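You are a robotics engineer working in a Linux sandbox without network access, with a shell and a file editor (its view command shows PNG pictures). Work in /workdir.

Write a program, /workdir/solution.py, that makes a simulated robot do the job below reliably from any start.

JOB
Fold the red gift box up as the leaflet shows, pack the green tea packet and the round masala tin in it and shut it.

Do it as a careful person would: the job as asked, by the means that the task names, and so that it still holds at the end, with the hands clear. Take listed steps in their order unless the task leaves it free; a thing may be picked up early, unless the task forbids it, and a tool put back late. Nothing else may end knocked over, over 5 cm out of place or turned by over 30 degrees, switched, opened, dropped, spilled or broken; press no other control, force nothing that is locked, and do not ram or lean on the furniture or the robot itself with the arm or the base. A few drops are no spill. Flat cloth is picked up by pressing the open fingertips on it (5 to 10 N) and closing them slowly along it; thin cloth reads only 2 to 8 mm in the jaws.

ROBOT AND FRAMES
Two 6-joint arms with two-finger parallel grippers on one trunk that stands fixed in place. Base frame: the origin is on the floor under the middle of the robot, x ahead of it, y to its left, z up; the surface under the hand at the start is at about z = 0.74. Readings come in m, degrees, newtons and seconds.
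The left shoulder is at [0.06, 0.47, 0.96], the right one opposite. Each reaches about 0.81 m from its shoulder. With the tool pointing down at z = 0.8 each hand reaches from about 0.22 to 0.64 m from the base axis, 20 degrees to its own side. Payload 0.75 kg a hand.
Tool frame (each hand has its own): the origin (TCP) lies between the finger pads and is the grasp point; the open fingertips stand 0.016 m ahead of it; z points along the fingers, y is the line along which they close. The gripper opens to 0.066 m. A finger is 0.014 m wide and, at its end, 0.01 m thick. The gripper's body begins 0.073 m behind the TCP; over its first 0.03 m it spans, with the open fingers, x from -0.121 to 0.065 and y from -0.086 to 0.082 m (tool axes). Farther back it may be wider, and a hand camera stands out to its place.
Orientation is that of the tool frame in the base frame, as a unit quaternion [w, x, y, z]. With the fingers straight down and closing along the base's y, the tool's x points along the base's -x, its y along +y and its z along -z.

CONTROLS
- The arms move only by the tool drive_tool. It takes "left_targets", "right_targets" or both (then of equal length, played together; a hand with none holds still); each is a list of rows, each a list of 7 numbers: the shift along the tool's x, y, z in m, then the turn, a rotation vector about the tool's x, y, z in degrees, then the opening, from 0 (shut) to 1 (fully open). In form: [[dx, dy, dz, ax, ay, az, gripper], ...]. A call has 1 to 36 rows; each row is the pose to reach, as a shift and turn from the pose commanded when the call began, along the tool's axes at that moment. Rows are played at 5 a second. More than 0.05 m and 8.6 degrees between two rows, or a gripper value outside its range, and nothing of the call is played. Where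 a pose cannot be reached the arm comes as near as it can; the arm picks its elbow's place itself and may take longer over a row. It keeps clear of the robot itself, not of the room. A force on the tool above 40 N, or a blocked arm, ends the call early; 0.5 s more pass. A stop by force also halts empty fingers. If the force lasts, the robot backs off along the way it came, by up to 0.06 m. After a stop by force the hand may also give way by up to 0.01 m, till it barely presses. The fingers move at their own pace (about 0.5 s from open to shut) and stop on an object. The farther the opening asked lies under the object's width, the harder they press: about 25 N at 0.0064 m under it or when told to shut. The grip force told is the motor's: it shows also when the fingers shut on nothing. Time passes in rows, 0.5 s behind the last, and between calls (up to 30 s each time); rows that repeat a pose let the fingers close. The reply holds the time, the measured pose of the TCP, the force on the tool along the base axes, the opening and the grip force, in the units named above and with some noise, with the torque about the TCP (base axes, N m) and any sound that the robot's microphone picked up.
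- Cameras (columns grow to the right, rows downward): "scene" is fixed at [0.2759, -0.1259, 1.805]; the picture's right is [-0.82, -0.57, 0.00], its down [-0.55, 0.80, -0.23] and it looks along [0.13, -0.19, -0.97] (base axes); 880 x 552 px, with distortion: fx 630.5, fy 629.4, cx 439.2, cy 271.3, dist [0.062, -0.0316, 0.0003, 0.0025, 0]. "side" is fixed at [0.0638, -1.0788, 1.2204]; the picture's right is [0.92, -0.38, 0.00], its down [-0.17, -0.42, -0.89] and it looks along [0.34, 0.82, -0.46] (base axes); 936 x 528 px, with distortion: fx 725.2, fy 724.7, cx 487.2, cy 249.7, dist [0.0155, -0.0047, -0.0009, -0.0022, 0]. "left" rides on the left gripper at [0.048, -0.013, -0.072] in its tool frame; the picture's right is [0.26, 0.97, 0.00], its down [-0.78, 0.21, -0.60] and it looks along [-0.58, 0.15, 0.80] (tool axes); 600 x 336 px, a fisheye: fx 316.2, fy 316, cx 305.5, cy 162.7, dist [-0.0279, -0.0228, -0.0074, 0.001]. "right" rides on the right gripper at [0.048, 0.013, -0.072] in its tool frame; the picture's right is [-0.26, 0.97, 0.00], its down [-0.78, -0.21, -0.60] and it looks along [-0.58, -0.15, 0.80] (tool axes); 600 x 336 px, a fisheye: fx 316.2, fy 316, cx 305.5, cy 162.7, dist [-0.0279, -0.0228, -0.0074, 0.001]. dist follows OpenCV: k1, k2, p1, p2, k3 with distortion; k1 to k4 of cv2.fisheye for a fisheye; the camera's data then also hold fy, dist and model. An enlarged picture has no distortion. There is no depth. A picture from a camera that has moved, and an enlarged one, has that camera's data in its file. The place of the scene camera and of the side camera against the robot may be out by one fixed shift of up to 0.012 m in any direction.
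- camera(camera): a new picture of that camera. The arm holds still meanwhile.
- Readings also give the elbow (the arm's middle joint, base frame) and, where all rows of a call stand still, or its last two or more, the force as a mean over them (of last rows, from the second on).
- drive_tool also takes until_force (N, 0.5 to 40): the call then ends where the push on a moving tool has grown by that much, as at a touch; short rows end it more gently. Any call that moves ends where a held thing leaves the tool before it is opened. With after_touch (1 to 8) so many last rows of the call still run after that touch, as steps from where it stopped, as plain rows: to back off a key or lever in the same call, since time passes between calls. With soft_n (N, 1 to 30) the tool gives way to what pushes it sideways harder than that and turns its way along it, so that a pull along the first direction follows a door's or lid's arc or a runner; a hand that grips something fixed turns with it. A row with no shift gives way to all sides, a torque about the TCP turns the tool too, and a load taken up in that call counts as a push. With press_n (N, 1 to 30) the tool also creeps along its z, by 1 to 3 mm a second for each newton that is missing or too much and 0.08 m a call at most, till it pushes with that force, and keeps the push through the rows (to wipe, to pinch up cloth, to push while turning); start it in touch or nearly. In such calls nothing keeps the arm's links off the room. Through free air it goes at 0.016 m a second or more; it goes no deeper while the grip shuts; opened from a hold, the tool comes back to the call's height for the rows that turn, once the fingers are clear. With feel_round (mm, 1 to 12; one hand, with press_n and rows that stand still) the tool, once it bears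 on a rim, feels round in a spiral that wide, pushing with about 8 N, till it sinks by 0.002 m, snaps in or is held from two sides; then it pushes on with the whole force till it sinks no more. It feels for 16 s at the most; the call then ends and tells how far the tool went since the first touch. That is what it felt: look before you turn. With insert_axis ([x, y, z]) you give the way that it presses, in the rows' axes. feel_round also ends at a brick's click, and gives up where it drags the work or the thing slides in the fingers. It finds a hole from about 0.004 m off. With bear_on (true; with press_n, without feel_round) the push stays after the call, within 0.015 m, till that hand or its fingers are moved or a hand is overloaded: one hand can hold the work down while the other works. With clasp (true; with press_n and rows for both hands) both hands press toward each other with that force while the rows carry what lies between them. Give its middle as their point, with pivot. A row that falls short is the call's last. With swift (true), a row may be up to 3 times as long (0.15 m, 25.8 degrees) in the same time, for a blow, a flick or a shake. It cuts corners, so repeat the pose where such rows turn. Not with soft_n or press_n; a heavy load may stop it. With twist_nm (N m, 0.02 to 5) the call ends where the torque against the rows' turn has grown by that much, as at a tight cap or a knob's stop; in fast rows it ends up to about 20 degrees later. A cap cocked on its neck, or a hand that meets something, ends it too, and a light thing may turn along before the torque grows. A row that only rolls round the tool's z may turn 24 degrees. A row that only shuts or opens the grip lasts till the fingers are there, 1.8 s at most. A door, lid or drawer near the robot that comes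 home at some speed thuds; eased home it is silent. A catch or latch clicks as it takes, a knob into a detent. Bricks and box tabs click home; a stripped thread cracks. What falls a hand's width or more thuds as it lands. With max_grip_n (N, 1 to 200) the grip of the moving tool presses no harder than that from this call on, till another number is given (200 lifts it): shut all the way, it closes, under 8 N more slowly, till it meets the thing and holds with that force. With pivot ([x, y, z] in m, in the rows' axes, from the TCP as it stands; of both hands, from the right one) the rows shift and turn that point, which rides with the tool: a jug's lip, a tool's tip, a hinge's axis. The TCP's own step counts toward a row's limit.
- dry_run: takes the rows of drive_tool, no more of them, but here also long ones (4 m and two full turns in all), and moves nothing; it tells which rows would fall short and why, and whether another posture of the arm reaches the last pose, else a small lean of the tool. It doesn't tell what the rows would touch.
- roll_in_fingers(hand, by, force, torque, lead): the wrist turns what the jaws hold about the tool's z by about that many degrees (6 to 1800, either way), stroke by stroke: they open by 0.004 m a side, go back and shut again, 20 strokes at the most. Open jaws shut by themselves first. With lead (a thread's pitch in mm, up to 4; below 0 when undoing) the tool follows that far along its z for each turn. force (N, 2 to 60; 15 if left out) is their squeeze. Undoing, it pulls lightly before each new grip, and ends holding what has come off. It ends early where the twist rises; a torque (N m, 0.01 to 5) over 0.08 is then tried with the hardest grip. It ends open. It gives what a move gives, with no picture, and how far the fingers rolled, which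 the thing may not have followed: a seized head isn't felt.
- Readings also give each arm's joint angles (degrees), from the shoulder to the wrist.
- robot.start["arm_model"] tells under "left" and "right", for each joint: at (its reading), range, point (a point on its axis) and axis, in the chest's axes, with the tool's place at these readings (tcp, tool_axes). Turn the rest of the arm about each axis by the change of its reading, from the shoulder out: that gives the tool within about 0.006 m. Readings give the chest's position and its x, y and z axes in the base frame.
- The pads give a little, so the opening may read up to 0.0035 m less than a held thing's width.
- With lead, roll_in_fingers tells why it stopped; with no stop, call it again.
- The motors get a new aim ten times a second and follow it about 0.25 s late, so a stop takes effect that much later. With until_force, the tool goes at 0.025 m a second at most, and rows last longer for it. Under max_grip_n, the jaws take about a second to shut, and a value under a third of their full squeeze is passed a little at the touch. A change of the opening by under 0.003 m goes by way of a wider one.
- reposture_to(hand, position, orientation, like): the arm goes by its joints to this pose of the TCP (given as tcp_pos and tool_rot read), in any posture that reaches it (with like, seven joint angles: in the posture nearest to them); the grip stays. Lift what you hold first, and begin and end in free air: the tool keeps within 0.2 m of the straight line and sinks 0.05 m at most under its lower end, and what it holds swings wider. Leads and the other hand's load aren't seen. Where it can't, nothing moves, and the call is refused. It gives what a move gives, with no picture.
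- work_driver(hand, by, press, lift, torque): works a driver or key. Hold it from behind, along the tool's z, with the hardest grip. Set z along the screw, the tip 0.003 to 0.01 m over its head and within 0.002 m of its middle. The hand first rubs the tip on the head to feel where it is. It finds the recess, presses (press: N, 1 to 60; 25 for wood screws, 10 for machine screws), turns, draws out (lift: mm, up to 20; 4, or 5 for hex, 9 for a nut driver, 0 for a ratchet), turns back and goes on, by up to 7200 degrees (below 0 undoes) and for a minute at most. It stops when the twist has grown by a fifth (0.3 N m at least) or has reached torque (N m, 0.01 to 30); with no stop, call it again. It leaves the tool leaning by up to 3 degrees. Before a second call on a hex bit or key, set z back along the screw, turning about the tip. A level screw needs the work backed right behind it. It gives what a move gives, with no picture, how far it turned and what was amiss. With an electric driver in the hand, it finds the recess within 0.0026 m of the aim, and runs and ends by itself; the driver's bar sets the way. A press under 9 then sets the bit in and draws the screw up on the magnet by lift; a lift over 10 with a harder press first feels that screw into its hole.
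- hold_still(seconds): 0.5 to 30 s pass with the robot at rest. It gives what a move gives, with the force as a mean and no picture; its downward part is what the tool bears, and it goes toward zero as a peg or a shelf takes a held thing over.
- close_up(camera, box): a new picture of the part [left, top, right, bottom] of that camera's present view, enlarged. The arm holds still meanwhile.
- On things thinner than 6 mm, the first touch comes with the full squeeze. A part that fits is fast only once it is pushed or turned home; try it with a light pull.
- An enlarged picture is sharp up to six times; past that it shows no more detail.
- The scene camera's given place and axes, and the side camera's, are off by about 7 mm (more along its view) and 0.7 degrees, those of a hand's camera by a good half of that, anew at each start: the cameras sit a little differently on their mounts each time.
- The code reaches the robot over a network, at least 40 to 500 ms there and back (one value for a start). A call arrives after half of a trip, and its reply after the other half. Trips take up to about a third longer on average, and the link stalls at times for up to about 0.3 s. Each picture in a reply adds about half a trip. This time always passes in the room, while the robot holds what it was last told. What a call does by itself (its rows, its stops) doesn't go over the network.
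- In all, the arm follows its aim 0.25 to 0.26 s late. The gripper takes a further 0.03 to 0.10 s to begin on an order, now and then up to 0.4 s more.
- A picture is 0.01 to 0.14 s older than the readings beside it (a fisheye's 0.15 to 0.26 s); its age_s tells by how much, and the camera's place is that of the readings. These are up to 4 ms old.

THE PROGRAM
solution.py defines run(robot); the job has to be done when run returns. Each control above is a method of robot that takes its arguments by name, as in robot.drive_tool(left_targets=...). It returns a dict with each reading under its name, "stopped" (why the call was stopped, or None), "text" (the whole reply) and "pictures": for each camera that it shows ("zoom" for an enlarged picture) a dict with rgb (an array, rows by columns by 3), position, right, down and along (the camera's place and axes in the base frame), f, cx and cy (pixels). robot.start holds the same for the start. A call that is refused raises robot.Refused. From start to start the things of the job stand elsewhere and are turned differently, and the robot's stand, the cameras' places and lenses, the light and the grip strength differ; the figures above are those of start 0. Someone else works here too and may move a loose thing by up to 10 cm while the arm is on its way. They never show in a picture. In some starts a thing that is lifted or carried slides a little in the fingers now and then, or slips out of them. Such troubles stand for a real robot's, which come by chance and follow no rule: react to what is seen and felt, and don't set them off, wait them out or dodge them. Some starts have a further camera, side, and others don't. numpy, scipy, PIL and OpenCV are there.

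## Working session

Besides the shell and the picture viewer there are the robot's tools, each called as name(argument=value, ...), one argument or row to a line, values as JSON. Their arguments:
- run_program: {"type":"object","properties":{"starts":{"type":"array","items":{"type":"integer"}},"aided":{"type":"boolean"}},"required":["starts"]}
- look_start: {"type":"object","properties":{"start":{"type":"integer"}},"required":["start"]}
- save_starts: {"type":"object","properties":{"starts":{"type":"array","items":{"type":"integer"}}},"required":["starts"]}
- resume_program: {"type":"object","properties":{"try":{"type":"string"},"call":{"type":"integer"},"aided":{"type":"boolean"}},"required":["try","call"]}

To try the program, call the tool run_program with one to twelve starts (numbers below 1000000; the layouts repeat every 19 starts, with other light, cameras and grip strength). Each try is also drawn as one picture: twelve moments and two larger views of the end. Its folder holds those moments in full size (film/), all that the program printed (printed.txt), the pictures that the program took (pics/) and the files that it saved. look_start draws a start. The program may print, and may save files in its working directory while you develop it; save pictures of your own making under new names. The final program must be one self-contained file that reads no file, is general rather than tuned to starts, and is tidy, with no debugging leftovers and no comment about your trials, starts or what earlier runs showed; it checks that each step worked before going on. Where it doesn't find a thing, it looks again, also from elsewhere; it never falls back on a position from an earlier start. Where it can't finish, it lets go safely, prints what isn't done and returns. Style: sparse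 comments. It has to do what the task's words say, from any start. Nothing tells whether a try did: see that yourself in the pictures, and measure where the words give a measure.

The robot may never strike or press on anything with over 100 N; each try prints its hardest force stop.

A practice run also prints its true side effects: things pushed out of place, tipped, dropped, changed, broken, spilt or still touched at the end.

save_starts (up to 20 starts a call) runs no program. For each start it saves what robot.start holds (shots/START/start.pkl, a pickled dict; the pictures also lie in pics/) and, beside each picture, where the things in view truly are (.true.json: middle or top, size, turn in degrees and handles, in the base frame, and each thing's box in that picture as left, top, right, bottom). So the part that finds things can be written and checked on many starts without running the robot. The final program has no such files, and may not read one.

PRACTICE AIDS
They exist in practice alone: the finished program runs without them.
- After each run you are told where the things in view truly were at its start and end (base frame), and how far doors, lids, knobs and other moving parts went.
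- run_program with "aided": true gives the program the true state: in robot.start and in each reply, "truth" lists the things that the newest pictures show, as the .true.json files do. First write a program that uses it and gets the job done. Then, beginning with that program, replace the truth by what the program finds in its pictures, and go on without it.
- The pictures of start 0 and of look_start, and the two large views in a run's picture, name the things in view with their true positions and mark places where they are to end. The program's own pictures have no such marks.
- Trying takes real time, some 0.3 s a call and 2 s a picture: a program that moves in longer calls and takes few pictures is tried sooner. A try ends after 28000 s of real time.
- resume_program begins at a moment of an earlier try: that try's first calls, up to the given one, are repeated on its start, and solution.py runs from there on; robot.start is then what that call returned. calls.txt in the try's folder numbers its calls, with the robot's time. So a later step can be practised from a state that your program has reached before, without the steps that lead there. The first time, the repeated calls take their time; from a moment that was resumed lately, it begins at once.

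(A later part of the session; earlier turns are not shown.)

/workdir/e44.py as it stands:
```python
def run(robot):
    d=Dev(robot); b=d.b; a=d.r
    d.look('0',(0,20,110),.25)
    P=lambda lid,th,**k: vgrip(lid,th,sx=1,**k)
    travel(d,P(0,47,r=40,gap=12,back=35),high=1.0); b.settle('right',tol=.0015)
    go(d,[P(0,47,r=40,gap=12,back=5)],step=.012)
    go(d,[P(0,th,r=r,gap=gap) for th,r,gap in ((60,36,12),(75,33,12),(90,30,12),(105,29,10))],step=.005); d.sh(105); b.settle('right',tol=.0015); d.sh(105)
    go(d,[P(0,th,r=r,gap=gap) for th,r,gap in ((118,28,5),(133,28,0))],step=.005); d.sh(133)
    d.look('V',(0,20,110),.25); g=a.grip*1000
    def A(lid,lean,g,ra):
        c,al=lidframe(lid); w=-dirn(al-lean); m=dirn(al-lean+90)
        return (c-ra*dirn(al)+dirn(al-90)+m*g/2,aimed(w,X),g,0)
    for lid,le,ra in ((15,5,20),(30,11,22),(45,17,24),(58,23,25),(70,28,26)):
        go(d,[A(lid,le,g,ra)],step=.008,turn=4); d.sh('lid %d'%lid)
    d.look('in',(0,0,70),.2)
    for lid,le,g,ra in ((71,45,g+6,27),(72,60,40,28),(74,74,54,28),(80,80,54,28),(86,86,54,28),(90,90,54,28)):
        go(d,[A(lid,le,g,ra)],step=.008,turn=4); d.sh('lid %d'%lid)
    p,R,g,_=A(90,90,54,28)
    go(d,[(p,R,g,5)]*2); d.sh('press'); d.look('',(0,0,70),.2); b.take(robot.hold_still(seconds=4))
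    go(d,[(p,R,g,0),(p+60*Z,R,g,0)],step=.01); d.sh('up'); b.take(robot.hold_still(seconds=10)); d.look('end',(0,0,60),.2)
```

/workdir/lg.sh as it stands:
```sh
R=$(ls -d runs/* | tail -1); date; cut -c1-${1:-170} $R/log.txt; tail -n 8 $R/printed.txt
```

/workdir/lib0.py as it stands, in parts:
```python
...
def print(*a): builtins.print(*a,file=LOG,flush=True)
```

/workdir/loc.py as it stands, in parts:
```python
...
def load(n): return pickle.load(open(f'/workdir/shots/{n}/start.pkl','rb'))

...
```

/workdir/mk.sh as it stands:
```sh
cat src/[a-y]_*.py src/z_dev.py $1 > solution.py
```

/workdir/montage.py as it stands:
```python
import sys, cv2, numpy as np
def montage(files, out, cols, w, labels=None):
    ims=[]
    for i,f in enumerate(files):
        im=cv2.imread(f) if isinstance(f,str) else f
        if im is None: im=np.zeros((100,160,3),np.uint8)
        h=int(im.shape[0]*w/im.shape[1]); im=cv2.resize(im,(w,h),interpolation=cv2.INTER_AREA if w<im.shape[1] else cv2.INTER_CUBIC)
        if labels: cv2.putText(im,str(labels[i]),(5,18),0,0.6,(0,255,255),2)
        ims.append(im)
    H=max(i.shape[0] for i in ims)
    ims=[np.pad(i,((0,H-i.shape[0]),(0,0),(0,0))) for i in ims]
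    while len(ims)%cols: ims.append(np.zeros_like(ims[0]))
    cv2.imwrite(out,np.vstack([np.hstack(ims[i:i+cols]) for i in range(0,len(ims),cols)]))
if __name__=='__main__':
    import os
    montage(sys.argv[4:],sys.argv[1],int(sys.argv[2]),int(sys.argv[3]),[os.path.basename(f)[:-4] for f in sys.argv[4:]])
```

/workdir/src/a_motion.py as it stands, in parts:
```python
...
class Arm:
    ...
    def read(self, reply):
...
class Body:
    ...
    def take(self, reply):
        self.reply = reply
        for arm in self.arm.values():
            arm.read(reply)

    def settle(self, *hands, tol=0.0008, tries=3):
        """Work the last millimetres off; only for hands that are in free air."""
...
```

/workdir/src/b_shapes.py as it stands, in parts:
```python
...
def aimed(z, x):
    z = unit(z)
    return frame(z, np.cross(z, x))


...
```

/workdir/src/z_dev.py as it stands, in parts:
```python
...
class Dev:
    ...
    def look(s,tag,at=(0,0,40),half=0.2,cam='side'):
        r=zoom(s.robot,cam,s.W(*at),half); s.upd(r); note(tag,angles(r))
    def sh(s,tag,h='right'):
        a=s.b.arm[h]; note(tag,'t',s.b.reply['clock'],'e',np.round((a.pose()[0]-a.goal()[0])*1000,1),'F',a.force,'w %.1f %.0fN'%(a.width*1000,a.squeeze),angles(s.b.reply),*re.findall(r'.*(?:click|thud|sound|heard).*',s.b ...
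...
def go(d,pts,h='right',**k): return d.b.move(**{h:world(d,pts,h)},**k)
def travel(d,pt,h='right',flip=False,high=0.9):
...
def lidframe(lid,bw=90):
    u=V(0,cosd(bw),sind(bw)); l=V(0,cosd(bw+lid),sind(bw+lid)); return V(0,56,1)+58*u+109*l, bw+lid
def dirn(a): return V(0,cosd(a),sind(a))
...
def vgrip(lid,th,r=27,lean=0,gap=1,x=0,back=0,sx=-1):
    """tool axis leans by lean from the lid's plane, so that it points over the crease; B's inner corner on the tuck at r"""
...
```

```bash
cd /workdir && sh lg.sh 220 | sed -E 's/ (l|r)(be|fe|iw|ow|wt)=[0-9]+//g'; R=$(ls -d runs/* | tail -1); tail -1 $R/calls.txt; python3 montage.py v/m.png 2 560 $(ls $R/pics/*zoom.png | tail -4)
```

```text
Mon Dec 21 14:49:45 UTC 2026
0 bw=90 fw=89 llw=91 rlw=92 tf=46 box [0.436, -0.137, 0.747] yaw -90.0 tilt 0
105 t 771.0 e [-1.3  0.7  2.2] F [1.5 0.6 4.5] w 41.9 0N bw=90 llw=91 rlw=92 tf=103 box [0.436, -0.137, 0.749] yaw -90.0 tilt 2
105 t 772.0 e [ 0.   0.5 -1.2] F [-3.9 -3.   1.9] w 41.9 0N bw=90 llw=91 rlw=92 tf=109 box [0.437, -0.138, 0.749] yaw -90.0 tilt 2
133 t 773.5 e [-1.3  0.6 -2.9] F [3.3 1.6 4.7] w 22.4 1N bw=90 llw=91 rlw=92 tf=138 box [0.437, -0.138, 0.748] yaw -90.0 tilt 1
V bw=90 llw=91 rlw=92 tf=139 box [0.437, -0.138, 0.748] yaw -90.0 tilt 1
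lid 15 t 775.1 e [-0.9  1.4 -1.3] F [ 8.5  6.7 -0.9] w 22.4 1N bw=90 fw=89 llw=91 l=7 rlw=92 tf=144 box [0.432, -0.136, 0.749] yaw -90.0 tilt 2
lid 30 t 776.4 e [ 1.3 -0.2  1.5] F [5.7 4.8 0.8] w 22.5 2N bw=90 fw=89 llw=91 l=18 rlw=92 tf=144 box [0.423, -0.137, 0.747] yaw -91.0 tilt 0
lid 45 t 777.7 e [2.3 0.1 3.1] F [4.3 4.4 1.1] w 22.5 2N bw=90 fw=89 llw=91 l=32 rlw=92 tf=147 box [0.423, -0.137, 0.747] yaw -91.0 tilt 0
lid 58 t 779.0 e [1.1 0.1 0. ] F [1.  0.3 5.6] w 22.5 2N bw=90 fw=89 llw=91 l=49 rlw=92 tf=149 box [0.423, -0.137, 0.747] yaw -91.0 tilt 0
lid 70 t 780.5 e [0.4 1.  0.1] F [0.4 1.1 2.8] w 22.5 2N bw=90 fw=89 llw=91 l=64 rlw=92 tf=148 box [0.425, -0.136, 0.747] yaw -91.0 tilt 0
in bw=90 fw=89 llw=91 l=64 rlw=92 tf=148 box [0.425, -0.136, 0.747] yaw -91.0 tilt 0
lid 71 t 783.3 e [3.9 0.1 2.4] F [-1.6 -0.4  5.7] w 26.7 8N bw=90 fw=89 llw=91 l=65 rlw=92 tf=142 box [0.416, -0.135, 0.747] yaw -91.0 tilt 0
lid 72 t 784.8 e [-0.  -0.  -0.9] F [-4.  -3.9  2.2] w 40.3 2N bw=90 fw=89 llw=91 l=69 rlw=92 tf=116 box [0.412, -0.136, 0.747] yaw -91.0 tilt 0
lid 74 t 786.1 e [-0.4  0.2 -1.3] F [-4.8 -4.3  2.7] w 54.0 0N bw=90 fw=89 llw=91 l=71 rlw=92 tf=102 box [0.409, -0.136, 0.747] yaw -91.0 tilt 0
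lid 80 t 787.2 e [-0.2  0.7 -1.3] F [ 1.1 -0.1  4.6] w 54.2 0N bw=90 fw=89 llw=91 l=78 rlw=92 tf=99 box [0.409, -0.136, 0.747] yaw -91.0 tilt 0
lid 86 t 788.3 e [-0.5  0.6 -1.7] F [2.1 0.8 3.7] w 54.2 0N bw=90 fw=89 llw=91 l=87 rlw=92 tf=92 box [0.409, -0.136, 0.747] yaw -91.0 tilt 0
lid 90 t 789.2 e [-0.1  0.4 -1.2] F [ 1.8 -0.6  6.3] w 54.2 0N bw=90 fw=89 llw=91 l=92 rlw=92 tf=88 box [0.409, -0.136, 0.747] yaw -91.0 tilt 0
press t 790.4 e [-0.   0.3 -1.5] F [ 2.   1.1 11.2] w 54.2 0N bw=90 fw=89 llw=91 l=92 rlw=92 tf=88 box [0.409, -0.135, 0.747] yaw -91.0 tilt 0
 bw=90 fw=89 llw=91 l=92 rlw=92 tf=88 box [0.409, -0.135, 0.747] yaw -91.0 tilt 0
up t 797.7 e [-2.3  1.1 -2.6] F [-0.2 -0.3 -4.4] w 54.0 0N bw=91 fw=89 llw=91 l=82 rlw=92 tf=96 box [0.394, -0.134, 0.747] yaw -91.0 tilt 0
end bw=91 fw=89 llw=91 l=82 rlw=92 tf=96 box [0.394, -0.134, 0.747] yaw -91.0 tilt 0
494 808.6 s close_up
```

View /workdir/v/m.png

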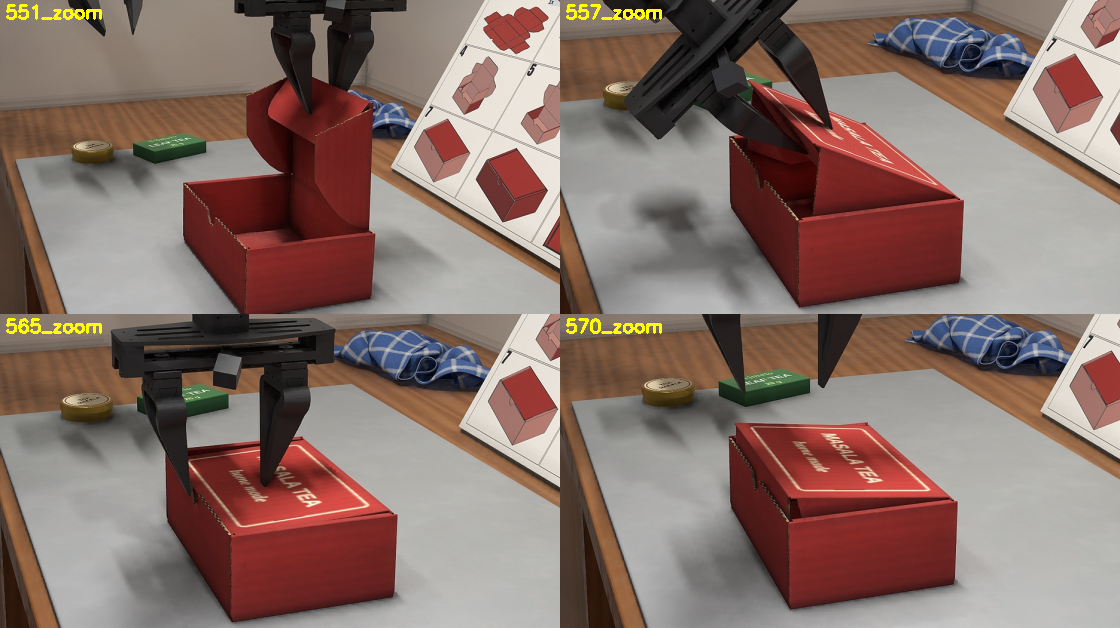

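```bash
cd /workdir
python3 - <<'E'
s=open('e44.py').read()
s=s.replace("((118,28,5),(133,28,0))],step=.005); d.sh(133)","((108,28,5),(110,27,0))],step=.005); d.sh(110)").replace("(105,29,10))],step=.005); d.sh(105)","(100,29,10))],step=.005); d.sh(100)")
s=s.replace("""    for lid,le,ra in ((15,5,20),(30,11,22),(45,17,24),(58,23,25),(70,28,26)):
        go(d,[A(lid,le,g,ra)]""","""    for lid,le,ra,dg in ((12,6,12,0),(24,12,15,0),(36,18,18,0),(48,22,20,0),(58,24,21,3.5),(70,26,21,3.5)):
        go(d,[A(lid,le,g-dg,ra)]""")
s=s.replace("((71,45,g+6,27),(72,60,40,28),(74,74,54,28),(80,80,54,28),(86,86,54,28),(90,90,54,28))","((71,42,g+3,22),(72,58,42,23),(74,74,62,24),(82,82,62,24),(90,90,62,24))").replace("A(90,90,54,28)","A(90,90,62,24)")
open('e44.py','w').write(s)
E
sh mk.sh e44.py
```

```text
(no output)
```

resume_program(
  try="059_start16",
  call=463,
  aided=true,
)

```text
start 16: the program ran to its end; ended at 807 s after 30 calls; force stops 0; side effects: none; picture: runs/062_start16/film.png
truly, at the start (base frame, m): red gift box middle [0.384, -0.132, 0.747], turned -90.0 degrees; green tea packet middle [0.448, 0.246, 0.754], turned 20.0 degrees; red gift box inside top [0.388, -0.132, 0.748], turned -90.0 degrees; round masala tin middle [0.346, 0.259, 0.754], turned 31.0 degrees; red gift box front wall middle [0.299, -0.132, 0.747], turned to 0.0 degrees (shut 90.0, open 0.0); red gift box right front ear middle [0.301, -0.24, 0.747], turned to -0.0 degrees (shut 90.0, open 0.0); red gift box left front ear middle [0.301, -0.024, 0.747], turned to -0.0 degrees (shut 90.0, open 0.0); red gift box left inner wall middle [0.384, 0.045, 0.747], turned to -0.0 degrees (shut 90.0, open 0.0); red gift box right outer wall middle [0.384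, -0.247, 0.747], turned to 0.0 degrees (shut 90.0, open 0.0); red gift box left outer wall middle [0.384, -0.017, 0.747], turned to 0.0 degrees (shut 90.0, open 0.0); grey work board middle [0.457, -0.132, 0.743], turned -90.0 degrees; red gift box back wall middle [0.469, -0.132, 0.747], turned to -0.0 degrees (shut 90.0, open 0.0); red gift box left wall top middle [0.384, 0.014, 0.747], turned to -0.0 degrees (shut 90.0, open 0.0); red gift box right wall top middle [0.384, -0.278, 0.747], turned to -0.0 degrees (shut 90.0, open 0.0); red gift box right back ear middle [0.467, -0.24, 0.747], turned to 0.0 degrees (shut 90.0, open 0.0); red gift box left back ear middle [0.467, -0.024, 0.747], turned to 0.0 degrees (shut 90.0, open 0.0)
truly, at the end (base frame, m): red gift box middle [0.454, -0.136, 0.747], turned -90.0 degrees; green tea packet middle [0.448, 0.247, 0.754], turned 19.0 degrees; round masala tin middle [0.346, 0.26, 0.754], turned 31.0 degrees; red gift box tuck flap middle [0.391, -0.136, 0.862], turned to 34.2 degrees (shut 90.0, open 0.0); red gift box lid middle [0.463, -0.136, 0.834], turned to 57.4 degrees (shut 90.0, open 0.0); red gift box front wall middle [0.398, -0.136, 0.776], turned to 89.4 degrees (shut 90.0, open 0.0); red gift box right lid wing middle [0.451, -0.213, 0.817], turned to 91.5 degrees (shut 90.0, open 0.0); red gift box left lid wing middle [0.45, -0.059, 0.817], turned to 91.1 degrees (shut 90.0, open 0.0); red gift box right wall top middle [0.455, -0.22, 0.805], turned to 96.3 degrees (shut 90.0, open 0.0); red gift box left wall top middle [0.454, -0.052, 0.805], turned to 91.2 degrees (shut 90.0, open 0.0); red gift box right inner wall middle [0.455, -0.217, 0.776], turned to 83.0 degrees (shut 90.0, open 0.0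); red gift box left inner wall middle [0.454, -0.055, 0.776], turned to 88.5 degrees (shut 90.0, open 0.0); red gift box right outer wall middle [0.455, -0.222, 0.776], turned to 89.6 degrees (shut 90.0, open 0.0); red gift box left outer wall middle [0.454, -0.05, 0.776], turned to 89.5 degrees (shut 90.0, open 0.0); grey work board middle [0.458, -0.131, 0.743], turned -90.0 degrees; red gift box back wall middle [0.51, -0.136, 0.776], turned to 90.5 degrees (shut 90.0, open 0.0)
truly, parts that move: red gift box front wall turns from 90 (shut) to 0 (open) degrees: 0 at the start, 0 to 89.4 on the way, 89.4 at the end; red gift box right front ear turns from 90 (shut) to 0 (open) degrees: -0 at the start, -0 to 89.5 on the way, 89.5 at the end; red gift box left front ear turns from 90 (shut) to 0 (open) degrees: -0 at the start, -0 to -0 on the way, -0 at the end; red gift box left inner wall turns from 90 (shut) to 0 (open) degrees: -0 at the start, -0 to 88.6 on the way, 88.5 at the end; red gift box right outer wall turns from 90 (shut) to 0 (open) degrees: 0 at the start, 0 to 89.6 on the way, 89.6 at the end; red gift box left outer wall turns from 90 (shut) to 0 (open) degrees: 0 at the start, 0 to 89.6 on the way, 89.5 at the end; red gift box back wall turns from 90 (shut) to 0 (open) degrees: -0 at the start, -0 to 90.5 on the way, 90.5 at the end; red gift box left wall top turns from 90 (shut) to 0 (open) degrees: -0 at the start, -0 to 91.4 on the way, 91.2 at the end
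```

```bash
cd /workdir && sh lg.sh 220 | sed -E 's/ (l|r)(be|fe|iw|ow|wt)=[0-9]+//g'; R=$(ls -d runs/* | tail -1); tail -1 $R/calls.txt; python3 montage.py v/m.png 2 480 $(ls $R/pics/*zoom.png | tail -4)
```

```text
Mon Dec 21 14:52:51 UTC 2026
0 bw=90 fw=89 llw=91 rlw=92 tf=46 box [0.436, -0.137, 0.747] yaw -90.0 tilt 0
100 t 770.0 e [ 0.8 -1.1  2.6] F [0.6 0.7 4.4] w 41.9 0N bw=90 llw=91 rlw=92 tf=98 box [0.437, -0.137, 0.749] yaw -90.0 tilt 2
105 t 771.1 e [-0.3 -1.3 -0.4] F [-7.6 -7.6  1. ] w 41.9 0N bw=90 llw=91 rlw=92 tf=103 box [0.437, -0.137, 0.748] yaw -90.0 tilt 1
110 t 772.3 e [ 0.1 -0.3  0.4] F [9.9 7.3 2.9] w 26.5 1N bw=90 fw=89 llw=91 l=2 rlw=92 tf=112 box [0.437, -0.137, 0.749] yaw -90.0 tilt 2
V bw=90 fw=89 llw=91 l=2 rlw=92 tf=112 box [0.437, -0.137, 0.749] yaw -90.0 tilt 2
lid 12 t 773.9 e [-0.5 -0.9  1.1] F [7.4 4.8 2.6] w 26.7 2N bw=90 fw=89 llw=91 l=10 rlw=92 tf=110 box [0.437, -0.136, 0.747] yaw -90.0 tilt 0
lid 24 t 775.2 e [ 0.4 -1.3  2.7] F [5.6 5.4 3.8] w 27.2 2N bw=90 fw=89 llw=91 l=21 rlw=92 tf=110 box [0.437, -0.136, 0.747] yaw -90.0 tilt 0
lid 36 t 776.5 e [-0.4 -0.2  2. ] F [4.1 5.  1.8] w 27.1 2N bw=90 fw=89 llw=91 l=34 rlw=92 tf=111 box [0.438, -0.135, 0.747] yaw -90.0 tilt 0
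lid 48 t 777.8 e [-1.7 -1.3 -0.9] F [4.7 5.4 0.2] w 27.0 2N bw=90 fw=89 llw=91 l=49 rlw=92 tf=106 box [0.443, -0.135, 0.747] yaw -90.0 tilt 0
lid 58 t 779.2 e [-3.  -0.9 -2.7] F [1.4 0.7 4.1] w 27.0 1N fw=89 llw=91 l=60 rlw=92 tf=97 box [0.447, -0.135, 0.747] yaw -90.0 tilt 0
lid 70 t 780.5 e [-3.2 -2.5 -3.8] F [0.  0.5 2.3] w 23.4 1N fw=89 llw=91 l=73 rlw=92 tf=89 box [0.449, -0.136, 0.747] yaw -91.0 tilt 0
in fw=89 llw=91 l=73 rlw=92 tf=87 box [0.45, -0.136, 0.747] yaw -90.0 tilt 0
lid 71 t 782.3 e [-2.2 -1.6 -2.5] F [-3.6 -4.5  2.6] w 29.3 1N fw=89 llw=91 l=74 rlw=92 tf=67 box [0.462, -0.135, 0.747] yaw -90.0 tilt 0
lid 72 t 783.8 e [-1.6 -2.1 -2.6] F [-4.2 -5.5  1.9] w 41.8 0N fw=89 llw=91 l=75 rlw=92 tf=64 box [0.46, -0.136, 0.747] yaw -89.0 tilt 0
lid 74 t 785.3 e [-1.7 -2.3 -3.1] F [-4.8 -5.4  0.7] w 61.7 0N fw=89 llw=91 l=77 rlw=92 tf=64 box [0.456, -0.136, 0.747] yaw -90.0 tilt 0
lid 82 t 786.4 e [-1.2 -2.1 -3.6] F [1.6 1.1 3.3] w 61.7 0N fw=89 llw=91 l=85 rlw=92 tf=64 box [0.456, -0.137, 0.747] yaw -90.0 tilt 0
lid 90 t 787.5 e [ 0.5 -0.9  3.6] F [-1.5 -1.7 11.5] w 61.2 0N fw=89 llw=91 l=88 rlw=92 tf=36 box [0.456, -0.136, 0.747] yaw -90.0 tilt 0
press t 788.6 e [ 0.7 -1.   2.4] F [-0.5 -2.6 15.1] w 61.2 0N fw=89 llw=91 l=88 rlw=92 tf=25 box [0.456, -0.136, 0.747] yaw -90.0 tilt 0
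 fw=89 llw=91 l=88 rlw=92 tf=23 box [0.456, -0.136, 0.747] yaw -90.0 tilt 0
up t 795.7 e [-2.3 -1.4 -3.7] F [-1.3  0.8 -3.8] w 61.8 0N fw=89 llw=91 l=58 rlw=92 tf=34 box [0.454, -0.136, 0.747] yaw -90.0 tilt 0
end fw=89 llw=91 l=57 rlw=92 tf=34 box [0.454, -0.136, 0.747] yaw -90.0 tilt 0
493 806.5 s close_up
```

View /workdir/v/m.png

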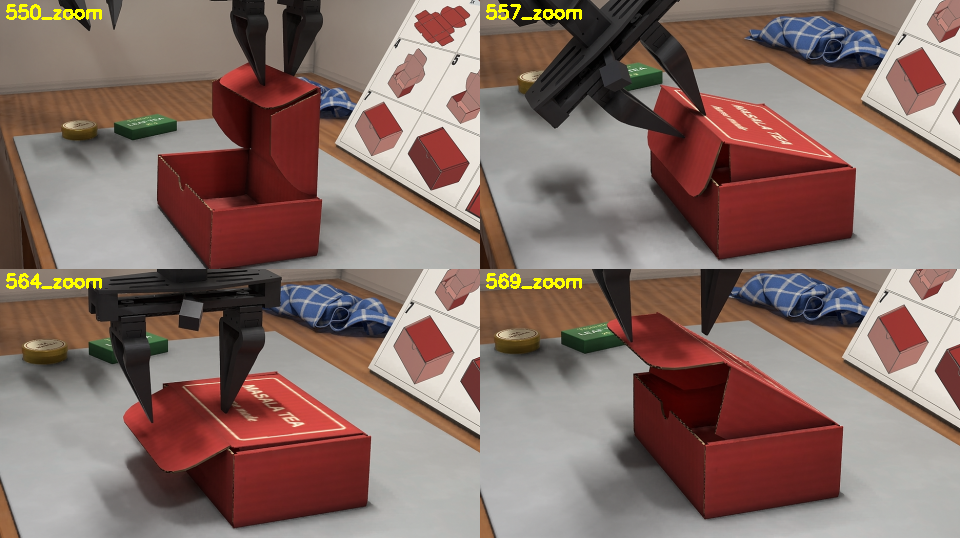

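```bash
cd /workdir
cat > e44.py <<'E'
def run(robot):
    d=Dev(robot); b=d.b; a=d.r
    d.look('0',(0,20,110),.25)
    P=lambda lid,th,**k: vgrip(lid,th,sx=1,**k)
    travel(d,P(0,47,r=40,gap=12,back=35),high=1.0); b.settle('right',tol=.0015)
    go(d,[P(0,47,r=40,gap=12,back=5)],step=.012)
    go(d,[P(0,th,r=r,gap=gap) for th,r,gap in ((60,37,12),(75,34,12),(90,32,12),(100,31,10))],step=.005); b.settle('right',tol=.0015); d.sh(100)
    def A(lid,lean,g,ra):
        c,al=lidframe(lid); w=-dirn(al-lean); m=dirn(al-lean+90)
        return (c-ra*dirn(al)+dirn(al-90)+m*g/2,aimed(w,X),g,0)
    go(d,[A(*w) for w in ((0,0,31,10),(10,7,31,14),(20,14,31,18))],step=.01); d.sh('loose')
    go(d,[A(*w) for w in ((26,15,27.5,21),(32,16,24,24),(38,17,24,25))],step=.015); d.sh('tight')
    go(d,[A(*w) for w in ((48,19,24,26),(58,21,24,27),(70,23,24,28))],step=.015); d.sh('in')
    go(d,[A(*w) for w in ((72,38,28,27),(74,56,42,26),(76,76,62,25),(83,83,62,25),(90,90,62,25))],step=.012); d.sh('shut')
    p,R,g,_=A(90,90,62,25)
    go(d,[(p,R,g,5)]*2); d.sh('press'); d.look('',(0,0,70),.2); b.take(robot.hold_still(seconds=4))
    go(d,[(p,R,g,0),(p+60*Z,R,g,0)],step=.01); d.sh('up'); b.take(robot.hold_still(seconds=20)); d.look('end',(0,0,60),.2)
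E
sh mk.sh e44.py
```

```text
(no output)
```

resume_program(
  try="059_start16",
  call=463,
  aided=true,
)

```text
start 16: the program ran to its end; ended at 813 s after 23 calls; force stops 0; side effects: none; picture: runs/063_start16/film.png
truly, at the start (base frame, m): red gift box middle [0.384, -0.132, 0.747], turned -90.0 degrees; green tea packet middle [0.448, 0.246, 0.754], turned 20.0 degrees; red gift box inside top [0.388, -0.132, 0.748], turned -90.0 degrees; round masala tin middle [0.346, 0.259, 0.754], turned 31.0 degrees; red gift box front wall middle [0.299, -0.132, 0.747], turned to 0.0 degrees (shut 90.0, open 0.0); red gift box right front ear middle [0.301, -0.24, 0.747], turned to -0.0 degrees (shut 90.0, open 0.0); red gift box left front ear middle [0.301, -0.024, 0.747], turned to -0.0 degrees (shut 90.0, open 0.0); red gift box left inner wall middle [0.384, 0.045, 0.747], turned to -0.0 degrees (shut 90.0, open 0.0); red gift box right outer wall middle [0.384, -0.247, 0.747], turned to 0.0 degrees (shut 90.0, open 0.0); red gift box left outer wall middle [0.384, -0.017, 0.747], turned to 0.0 degrees (shut 90.0, open 0.0); grey work board middle [0.457, -0.132, 0.743], turned -90.0 degrees; red gift box back wall middle [0.469, -0.132, 0.747], turned to -0.0 degrees (shut 90.0, open 0.0); red gift box left wall top middle [0.384, 0.014, 0.747], turned to -0.0 degrees (shut 90.0, open 0.0); red gift box right wall top middle [0.384, -0.278, 0.747], turned to -0.0 degrees (shut 90.0, open 0.0); red gift box right back ear middle [0.467, -0.24, 0.747], turned to 0.0 degrees (shut 90.0, open 0.0); red gift box left back ear middle [0.467, -0.024, 0.747], turned to 0.0 degrees (shut 90.0, open 0.0)
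truly, at the end (base frame, m): red gift box middle [0.431, -0.137, 0.747], turned -90.0 degrees; green tea packet middle [0.448, 0.247, 0.754], turned 19.0 degrees; round masala tin middle [0.346, 0.26, 0.754], turned 31.0 degrees; red gift box lid middle [0.432, -0.137, 0.803], turned to 91.6 degrees (shut 90.0, open 0.0); red gift box front wall middle [0.375, -0.137, 0.776], turned to 89.4 degrees (shut 90.0, open 0.0); red gift box tuck flap middle [0.377, -0.137, 0.775], turned to 87.9 degrees (shut 90.0, open 0.0); red gift box left wall top middle [0.431, -0.053, 0.805], turned to 91.2 degrees (shut 90.0, open 0.0); red gift box right wall top middle [0.431, -0.221, 0.805], turned to 96.3 degrees (shut 90.0, open 0.0); red gift box left lid wing middle [0.431, -0.06, 0.781], turned to 91.1 degrees (shut 90.0, open 0.0); red gift box right lid wing middle [0.43, -0.214, 0.781], turned to 91.5 degrees (shut 90.0, open 0.0); red gift box right front ear middle [0.399, -0.221, 0.775], turned to 89.5 degrees (shut 90.0, open 0.0); red gift box left inner wall middle [0.431, -0.056, 0.776], turned to 88.5 degrees (shut 90.0, open 0.0); red gift box left outer wall middle [0.431, -0.051, 0.776], turned to 89.6 degrees (shut 90.0, open 0.0); red gift box right inner wall middle [0.431, -0.218, 0.776], turned to 83.0 degrees (shut 90.0, open 0.0); red gift box right outer wall middle [0.431, -0.223, 0.776], turned to 89.6 degrees (shut 90.0, open 0.0); red gift box back wall middle [0.487, -0.137, 0.776], turned to 90.5 degrees (shut 90.0, open 0.0)
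truly, parts that move: red gift box front wall turns from 90 (shut) to 0 (open) degrees: 0 at the start, 0 to 89.4 on the way, 89.4 at the end; red gift box right front ear turns from 90 (shut) to 0 (open) degrees: -0 at the start, -0 to 89.5 on the way, 89.5 at the end; red gift box left front ear turns from 90 (shut) to 0 (open) degrees: -0 at the start, -0 to -0 on the way, -0 at the end; red gift box left inner wall turns from 90 (shut) to 0 (open) degrees: -0 at the start, -0 to 88.6 on the way, 88.5 at the end; red gift box right outer wall turns from 90 (shut) to 0 (open) degrees: 0 at the start, 0 to 89.6 on the way, 89.6 at the end; red gift box left outer wall turns from 90 (shut) to 0 (open) degrees: 0 at the start, 0 to 89.6 on the way, 89.6 at the end; red gift box back wall turns from 90 (shut) to 0 (open) degrees: -0 at the start, -0 to 90.5 on the way, 90.5 at the end; red gift box left wall top turns from 90 (shut) to 0 (open) degrees: -0 at the start, -0 to 91.4 on the way, 91.2 at the end
```

```bash
cd /workdir && sh lg.sh 220 | sed -E 's/ (l|r)(be|fe|iw|ow|wt)=[0-9]+//g'; R=$(ls -d runs/* | tail -1); tail -1 $R/calls.txt; python3 montage.py v/m.png 2 480 $(ls $R/pics/*zoom.png | tail -2)
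```

```text
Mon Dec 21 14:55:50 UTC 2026
0 bw=90 fw=89 llw=91 rlw=92 tf=46 box [0.436, -0.137, 0.747] yaw -90.0 tilt 0
100 t 774.4 e [ 0.8 -0.3 -0.9] F [-7.8 -6.   0.9] w 42.4 0N bw=90 llw=91 l=2 rlw=92 tf=104 box [0.438, -0.139, 0.748] yaw -90.0 tilt 1
loose t 776.1 e [ 3.9 -0.5  2.2] F [7.1 5.8 1.9] w 31.3 0N bw=90 fw=89 llw=91 l=17 rlw=92 tf=114 box [0.438, -0.138, 0.747] yaw -90.0 tilt 0
tight t 778.0 e [1.6 1.7 2.1] F [ 3.   3.9 -0.5] w 22.8 2N bw=90 fw=89 llw=91 l=36 rlw=92 tf=135 box [0.437, -0.136, 0.747] yaw -91.0 tilt 0
in t 780.6 e [ 2.6  0.  -0.7] F [ 0.6 -0.4  3.7] w 22.6 2N fw=89 llw=91 l=70 rlw=92 tf=136 box [0.441, -0.136, 0.747] yaw -91.0 tilt 0
shut t 783.4 e [ 2.8  0.6 -1.6] F [ 1.4 -0.5  2.9] w 62.2 0N fw=89 llw=91 l=92 rlw=92 tf=88 box [0.432, -0.137, 0.747] yaw -90.0 tilt 0
press t 784.5 e [ 2.8  0.6 -2. ] F [ 1.3 -0.3  8.8] w 62.3 0N fw=89 llw=91 l=92 rlw=92 tf=88 box [0.432, -0.137, 0.747] yaw -90.0 tilt 0
 fw=89 llw=91 l=92 rlw=92 tf=88 box [0.432, -0.137, 0.747] yaw -90.0 tilt 0
up t 791.5 e [ 0.6  1.4 -3.4] F [ 0.3 -0.7 -5.2] w 62.2 0N fw=89 llw=91 l=92 rlw=92 tf=88 box [0.431, -0.137, 0.747] yaw -90.0 tilt 0
end fw=89 llw=91 l=92 rlw=92 tf=88 box [0.431, -0.137, 0.747] yaw -90.0 tilt 0
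486 812.4 s close_up
```

View /workdir/v/m.png

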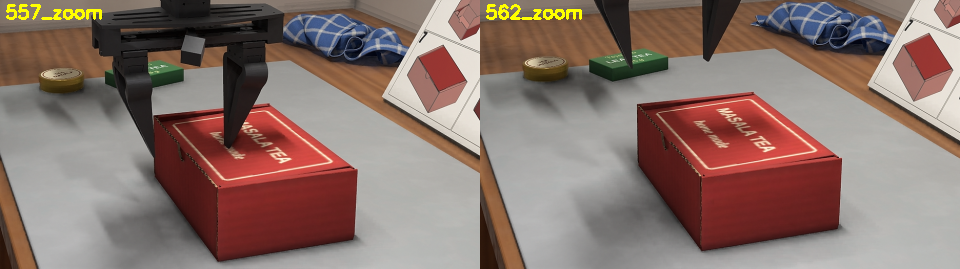

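```bash
cd /workdir
for r in 048 049; do echo == $r; cut -c1-200 runs/${r}_start16/log.txt | sed -E 's/ r(be|fe|iw|ow|wt)=[0-9]+//g; s/ box.*//; s/t [0-9.]+ e \[[^]]*\]//'; done; cat e37.py | head -20
```

```text
== 048
0 fw=88 lbe=79 lfe=88
at edge bw=85 fw=88 liw=18
48 42  F [-5.2 -4.   0.4] w 0.0 23N lbe=79 lfe=88 liw=47 low=35 lwt=13
75 42  F [-6.3 -4.3  1. ] w 0.0 22N lbe=85 lfe=88 liw=53 low=59 lwt=13
rest  F [-4.7  0.1  3.5] w 0.0 23N fw=87 lbe=80 lfe=88 liw=28 low=30
 fw=87 lbe=80 lfe=88 liw=28 low=30
[-140.  -12.   14.]  F [-4.8 -1.8  2.4] w 0.0 23N fw=87 lbe=80 lfe=88 liw=28 low=36
[-136.  -12.   19.]  F [-1.  -1.6 -5.3] w 0.0 23N fw=87 lbe=81 lfe=88 liw=28 low=42
[-129.  -12.   29.]  F [-0.4 -1.4 -4.3] w 0.0 23N fw=87 lbe=83 lfe=88 liw=28 low=49
[-119.  -12.   37.]  F [-1.  -0.6 -5.4] w 0.0 23N fw=87 lbe=84 lfe=88 liw=29 low=56 lwt=2
[-107.  -12.   42.]  F [-1.5 -1.8 -4.8] w 0.0 23N lbe=87 lfe=88 liw=28 low=70
[-95. -12.  44.]  F [-4.9 -2.9  3.3] w 0.0 23N lbe=89 lfe=89 liw=28 low=85
[-94. -12.  52.]  F [-0.4 -1.3 -4.7] w 0.0 22N lbe=89 lfe=89 liw=28 low=87
[-93. -12.  60.]  F [-0.8 -2.4 -5.1] w 0.0 23N lbe=89 lfe=89 liw=28 low=88
[-90. -12.  65.]  F [-1.2 -1.9 -3.5] w 0.0 23N lbe=89 lfe=90 liw=28 low=89
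[-87. -12.  63.]  F [-5.2 -3.7  5.4] w 0.0 23N lbe=90 lfe=90 liw=33 low=90 lwt=6
[-86. -12.  62.]  F [-3.1 -6.7  8.9] w 0.0 23N lbe=96 lfe=102 liw=39 low=91 lwt=15
[-84. -12.  62.]  F [-2.8 -7.5  9.9] w 0.0 23N lbe=100 lfe=110 liw=36 low=91 lwt=38
[-83. -12.  60.]  F [-4.1 -3.3 17.2] w 0.0 22N lbe=96 lfe=102 liw=24 low=91 lwt=87
[-83. -12.  60.]  F [-3.1 -3.3 16.5] w 0.0 23N lbe=95 lfe=102 liw=24 low=91 lwt=88
[-82. -12.  63.]  F [ 1.3 -0.9 -1.9] w 0.0 23N lbe=90 lfe=90 liw=26 low=90 lwt=59
[-72. -12.  66.]  F [-5.2 -4.7  0.5] w 0.0 23N lbe=90 lfe=90 liw=28 low=90 lwt=55
[-58. -12.  69.]  F [-5.6 -4.1  1.1] w 0.0 23N fw=87 lbe=89 lfe=89 liw=30 low=88 lwt=54
(56, 69, 100)  F [ 6.1  4.4 -2.8] w 44.1 0N lbe=87 lfe=88 liw=36 low=72 lwt=64
(50, 58, 98)  F [-4.6 -4.3  5.9] w 48.5 1N lbe=88 lfe=88 liw=34 low=75 lwt=73
(48, 45, 94)  F [-7.8 -4.1 22.4] w 45.9 0N fw=87 lbe=107 lfe=89 liw=14 low=89 lwt=85
  HALT stopped in row 2 (right hand): the force on the tool passed its limit at 46 N (the readings are from after the stop); the commanded pose is now the measured one []
(52, 35, 89)  F [-3.  -2.   5.5] w 41.1 0N fw=87 lbe=90 lfe=97 liw=22 low=90 lwt=77
  HALT stopped in row 7 (right hand): the force on the tool passed its limit at 44 N (the readings are from after the stop); the commanded pose is now the measured one []
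(60, 26, 88)  F [-0.5 -0.5  4. ] w 28.8 0N lbe=90 lfe=90 liw=22 low=90 lwt=78
  HALT stopped in row 8 (right hand): the force on the tool passed its limit at 48 N (the readings are from after the stop); the commanded pose is now the measured one []
(72, 22, 87)  F [0.6 0.9 2.1] w 22.7 0N lbe=89 lfe=89 liw=22 low=87 lwt=84
  HALT stopped in row 4 (right hand): the force on the tool passed its limit at 41 N (the readings are from after the stop); the commanded pose is now the measured one []
shut  F [-1.  -3.   3.6] w 8.2 0N lbe=89 lfe=89 liw=22 low=88 lwt=80
  HALT stopped in row 26 (right hand): the force on the tool passed its limit at 40 N (the readings are from after the stop); the commanded pose is now the measured one []
down 5  F [-1.7 -0.8  2.3] w 0.3 0N lbe=92 lfe=89 liw=11 low=81 lwt=91
  HALT stopped in row 22 (right hand): the force on the tool passed its limit at 40 N (the readings are from after the stop); the commanded pose is now the measured one []
down 10  F [-2.4 -0.9  3.1] w 0.3 0N fw=87 lbe=88 lfe=88 liw=9 low=80 lwt=93
  HALT stopped in row 22 (right hand): the force on the tool passed its limit at 40 N (the readings are from after the stop); the commanded pose is now the measured one []
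down 15  F [-2.1 -1.5  3. ] w 0.3 0N fw=87 lbe=88 lfe=88 liw=9 low=77 lwt=94
  HALT stopped in row 22 (right hand): the force on the tool passed its limit at 41 N (the readings are from after the stop); the commanded pose is now the measured one []
down 20  F [-0.8 -1.3  3.9] w 0.3 1N fw=87 lbe=88 lfe=88 liw=10 low=77 lwt=93
  HALT stopped in row 20 (right hand): the force on the tool passed its limit at 41 N (the readings are from after the stop); the commanded pose is now the measured one []
down 25  F [-2.3 -1.6  5.3] w 0.3 0N fw=87 lbe=88 lfe=88 liw=10 low=76 lwt=93
  HALT stopped in row 20 (right hand): the force on the tool passed its limit at 41 N (the readings are from after the stop); the commanded pose is now the measured one []
down 30  F [-2.1 -1.3  3.7] w 0.3 0N fw=87 lbe=88 lfe=88 liw=11 low=75 lwt=92
  HALT stopped in row 3 (right hand): the force on the tool passed its limit at 40 N (the readings are from after the stop); the commanded pose is now the measured one []
end fw=87 lbe=88 lfe=88 liw=15 low=73 lwt=90
== 049
0 lbe=89 lfe=90 liw=30 low=89 lwt=65
rest  F [ 5.7  1.5 -2.5] w 66.0 0N fw=87 lfe=88 liw=29 low=51 lwt=45
[-139.  -12.   65.]  F [ 0.6 -0.6  2.9] w 66.0 0N lbe=84 lfe=88 liw=29 low=51 lwt=45
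[-131.  -12.   53.]  F [-5.9 -1.7  2.8] w 66.1 0N lbe=83 lfe=88 liw=36 low=48 lwt=61
[-111.  -12.   54.]  F [-5.3 -2.6  2. ] w 66.0 0N lbe=86 lfe=88 liw=35 low=64 lwt=61
[-91. -12.  52.]  F [-5.6 -2.2  0.9] w 66.0 0N lbe=88 lfe=88 liw=35 low=80 lwt=60
[-82. -12.  55.]  F [-4.5 -2.4  0. ] w 44.9 0N lbe=88 lfe=88 liw=37 low=76 lwt=63
[-76. -12.  56.]  F [-5.7 -4.1  2.3] w 40.0 0N lbe=88 lfe=89 liw=37 low=80 lwt=61
[-70. -12.  53.]  F [-4.6 -2.8  2.3] w 41.0 0N lbe=89 lfe=89 liw=35 low=87 lwt=59
[-68. -12.  45.]  F [-5.6 -3.5  2.1] w 41.0 0N fw=87 lbe=90 lfe=90 liw=40 low=90 lwt=71
[-70. -12.  35.]  F [-4.  -4.3  1.7] w 34.9 0N fw=87 lbe=89 lfe=89 liw=46 low=89 lwt=85
[-74. -12.  26.]  F [-0.1  1.5  3.4] w 30.9 0N fw=87 lbe=90 lfe=90 liw=50 low=90 lwt=97
  HALT stopped in row 2 (right hand): the held thing left the tool; the commanded pose is now the measured one []
def run(robot):
    d=Dev(robot,('right',)); b=d.b; a=d.r; s=-1
    d.look('0',(0,0,40),.3)
    def I(x,z,lean,g,N=0):
        w=V(-s*sind(lean),0,-cosd(lean)); return (V(s*(x+g/2*cosd(lean)),-12,z-g/2*sind(lean)),aimed(w,Y),g,N)
    O=lambda x,z,lean,ox=88.5: I(x,z,lean,(ox-x)/cosd(lean))
    go(d,[I(85,66,0,0),I(100,90,10,0),I(112,100,28,66)],step=.012); d.sh('rest')
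    for w in (I(110,80,28,66),I(102,68,28,66),I(82,69,28,66),I(62,67,28,66),O(62,66,28,102),O(58,65,28,93),O(52,63,28),O(48,50,14),O(52,35,0),O(60,26,0,88),O(72,22,0,87)):
        if not go(d,[w],step=.006): return
        d.sh(str(w[0].round()))
    R=aimed(-Z,Y)
    Q=lambda z,g,N=0: (V(s*(83.6-max(g-7,0)/2),-12,z),R,g,N)
    go(d,[Q(22,12),Q(22,7)]+[Q(22,0)]*5,limit=15); d.sh('shut')
    for N in (5,10,15,20,25,30):
        if 'click' in b.reply['text']: break
        go(d,[Q(21,0,N)]*2,step=.002); d.sh('down %d'%N)
    go(d,[Q(22,0,0)]+[(V(s*83.6,-12,22),R,g,0) for g in (12,24,24)]+[(V(s*83.6,-12,80),R,24,0)],limit=200); d.look('end',(0,0,40),.3)
```

```bash
cd /workdir && cat an2.py; python3 - <<'E'
import json,glob,pickle
for n in range(19):
    T={}
    for f in glob.glob(f'shots/{n}/pics/*.true.json'):
        for t in json.load(open(f))['things']: T[t['name']]=t
    s=pickle.load(open(f'shots/{n}/start.pkl','rb'))
    f=lambda k: '%.3f %.3f %4d'%(*T[k]['centre'][:2],T[k]['yaw'])
    print(n,'board',f('grey work board'),T['grey work board']['centre'][2],'| box',f('red gift box'),'| tea',f('green tea packet'),'| tin',f('round masala tin')[:12],'| cam',[round(x,2) for x in s['pictures']['scene']['position']],'side' in s['pictures'],[round(x,2) for x in s['right_tcp_pos']],[round(x,2) for x in s['left_tcp_pos']])
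E
```

```text
import pickle
from lib0 import *; from vis import *; from kin import *
from scipy.optimize import least_squares
out=pickle.load(open('fits.pkl','rb'))
def grav(ch,q):
    p,R,P,A=ch.fk(q)
    ms=[(1,0.8,(P[1]+P[2])/2),(2,0.32,(P[2]+P[3])/2),(3,0.41,P[4]*.6+P[3]*.4),(4,0.12,(P[4]+P[5])/2),(5,0.75,p-R@[0.01,0,0.11])]
    return np.array([sum(A[j]@np.cross(x-P[j],[0,0,-9.81*m]) for k,m,x in ms if k>=j) for j in range(6)])
for run,D0 in out.items():
  st=pickle.load(open('shots/%s/start.pkl'%run.split('start')[1],'rb'))
  for h in ('right','left'):
    ch=Chain(st,h); D=[d for d in D0 if d['h']==h and d['fit'][2]['n']>100 and 'touch' not in d['tag']]
    for d in D:
        d['q']=np.radians(d['rd'][h+'_joint angles'])[JOINTS]; d['tau']=grav(ch,d['q'])
        d['tp']=np.array(d['rd'][h+'_tcp_pos']); d['TR']=quat(d['rd'][h+'_tool_rot'])
    print(run,h,'fk err',max(np.linalg.norm(ch.fk(d['q'])[0]-d['tp']) for d in D))
    def res(x,mode,show=False):
        r=[]
        for d in D:
            dq=x[:6]+(x[12:18]*d['tau']+x[18:24]*np.tanh(d['tau']/0.03) if mode else 0)
            p,R,_,_=ch.fk(d['q']+dq); p1,R1,_,_=ch.fk(d['q']); p=p-p1+d['tp']; R=R@R1.T@d['TR']
            c0,C0=cam_pose(d['pic']); cl=d['TR'].T@(c0-d['tp'])+x[6:9]; Cl=Rot.from_rotvec(x[9:12]).as_matrix()@d['TR'].T@C0
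            c=p+R@cl; C=R@Cl; pf,Rf,i=d['fit']
            dR=Rf@C.T; tip=p+R@[0,0,.016]
            r.append(np.r_[(pf+dR@(tip-c)-tip-np.r_[x[24:26],0])*1000,np.degrees(rv(dR))*4])
        if show: return np.array(r)
        return np.r_[np.ravel(r),x[:6]/0.05,x[6:9]/0.003,x[9:12]/0.007,x[12:18]/0.02,x[18:24]/0.02,x[24:26]/0.0007]
    for mode in (0,1):
        s=least_squares(res,np.zeros(26),args=(mode,)); x=s.x; r=res(x,mode,True)
        print(' rms mm',np.round(r[:,:3].std(0),1),'deg',np.round(r[:,3:].std(0)/4,2),'off',np.round(np.degrees(x[:6]),1),'mount',np.round(x[6:9]*1000,1),np.round(np.degrees(x[9:12]),1))
        if mode: print('   flex deg/Nm',np.round(np.degrees(x[12:18]),2),'lash',np.round(np.degrees(x[18:24]),2))
0 board 0.310 -0.402 -135 0.743 | box 0.369 -0.361  130 | tea 0.541 -0.130  113 | tin 0.395 -0.048 | cam [np.float64(0.28), np.float64(-0.13), np.float64(1.8)] True [0.31, -0.43, 1.01] [0.29, -0.01, 0.95]
1 board 0.454 -0.110  -90 0.743 | box 0.402 -0.178 -112 | tea 0.342 0.217  -12 | tin 0.544 0.171  | cam [np.float64(0.27), np.float64(-0.14), np.float64(1.78)] True [0.27, -0.11, 1.06] [0.27, 0.1, 1.07]
2 board 0.398 -0.111  -90 0.743 | box 0.325 -0.111  -90 | tea 0.382 0.158   99 | tin 0.373 0.263  | cam [np.float64(0.24), np.float64(0.03), np.float64(1.74)] True [0.33, -0.11, 0.99] [0.32, 0.16, 1.04]
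3 board 0.457 -0.132  -90 0.743 | box 0.384 -0.132  -90 | tea 0.422 0.133  -43 | tin 0.309 0.208  | cam [np.float64(0.06), np.float64(0.05), np.float64(1.72)] True [0.33, -0.14, 1.04] [0.33, 0.11, 0.98]
4 board 0.453 -0.003  -91 0.743 | box 0.424 -0.071 -139 | tea 0.298 0.289  -87 | tin 0.539 0.296  | cam [np.float64(0.39), np.float64(-0.07), np.float64(1.82)] True [0.28, -0.07, 1.07] [0.35, 0.22, 1.03]
5 board 0.407 -0.082  -90 0.743 | box 0.374 -0.143 -131 | tea 0.484 0.201   13 | tin 0.381 0.235  | cam [np.float64(0.2), np.float64(-0.02), np.float64(1.77)] True [0.31, -0.17, 1.08] [0.37, 0.19, 0.98]
6 board 0.409 -0.080  -90 0.743 | box 0.413 -0.120   21 | tea 0.438 0.198  -87 | tin 0.310 0.322  | cam [np.float64(0.42), np.float64(-0.02), np.float64(1.76)] True [0.27, -0.09, 1.06] [0.32, 0.16, 1.05]
7 board 0.407 -0.082  -90 0.743 | box 0.388 -0.010 -141 | tea 0.297 0.306  -74 | tin 0.416 0.219  | cam [np.float64(0.2), np.float64(0.18), np.float64(1.78)] True [0.35, -0.05, 0.99] [0.42, 0.35, 0.99]
8 board 0.407 -0.082  -90 0.743 | box 0.334 -0.082  -90 | tea 0.380 0.274   69 | tin 0.467 0.152  | cam [np.float64(0.02), np.float64(0.16), np.float64(2.05)] True [0.28, -0.06, 1.06] [0.38, 0.17, 0.97]
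9 board 0.402 -0.091  -90 0.743 | box 0.329 -0.091  -90 | tea 0.486 0.255 -151 | tin 0.279 0.300  | cam [np.float64(0.03), np.float64(0.14), np.float64(1.7)] True [0.28, -0.06, 1.06] [0.31, 0.17, 1.07]
10 board 0.371 -0.204 -135 0.743 | box 0.303 -0.187 -158 | tea 0.579 0.129   48 | tin 0.470 0.064  | cam [np.float64(0.44), np.float64(0.42), np.float64(1.89)] True [0.37, -0.2, 0.97] [0.37, 0.66, 0.98]
11 board 0.406 -0.134  -90 0.743 | box 0.348 -0.203  -70 | tea 0.442 0.135  155 | tin 0.287 0.202  | cam [np.float64(0.18), np.float64(-0.26), np.float64(1.73)] True [0.4, -0.29, 1.03] [0.28, 0.08, 1.07]
12 board 0.445 -0.137  -90 0.743 | box 0.376 -0.108  -92 | tea 0.475 0.213 -149 | tin 0.279 0.193  | cam [np.float64(0.08), np.float64(0.15), np.float64(1.74)] True [0.27, -0.09, 1.08] [0.37, 0.19, 0.99]
13 board 0.285 -0.427 -135 0.743 | box 0.417 -0.319  160 | tea 0.522 -0.112  139 | tin 0.407 -0.055 | cam [np.float64(0.43), np.float64(0.07), np.float64(1.71)] True [0.31, -0.33, 1.05] [0.29, 0.01, 0.95]
14 board 0.456 -0.117  -90 0.743 | box 0.383 -0.117  -90 | tea 0.533 0.209 -119 | tin 0.321 0.224  | cam [np.float64(0.3), np.float64(0.02), np.float64(1.77)] True [0.38, -0.16, 0.98] [0.32, 0.16, 1.05]
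15 board 0.453 -0.165  -89 0.743 | box 0.458 -0.163  153 | tea 0.392 0.211   59 | tin 0.310 0.088  | cam [np.float64(0.6), np.float64(-0.14), np.float64(1.74)] True [0.39, -0.24, 1.03] [0.34, 0.1, 1.03]
16 board 0.457 -0.132  -90 0.743 | box 0.384 -0.132  -90 | tea 0.448 0.246   20 | tin 0.346 0.259  | cam [np.float64(0.16), np.float64(-0.0), np.float64(1.74)] True [0.33, -0.14, 1.0] [0.38, 0.18, 1.0]
17 board 0.457 -0.032  -90 0.743 | box 0.391 -0.117  -97 | tea 0.513 0.208   26 | tin 0.313 0.237  | cam [np.float64(0.14), np.float64(0.24), np.float64(2.08)] True [0.33, -0.12, 1.04] [0.37, 0.2, 0.99]
18 board 0.457 -0.132  -90 0.743 | box 0.384 -0.132  -90 | tea 0.296 0.219  112 | tin 0.542 0.130  | cam [np.float64(0.22), np.float64(-0.07), np.float64(1.74)] True [0.37, -0.2, 1.0] [0.34, 0.1, 1.03]
```

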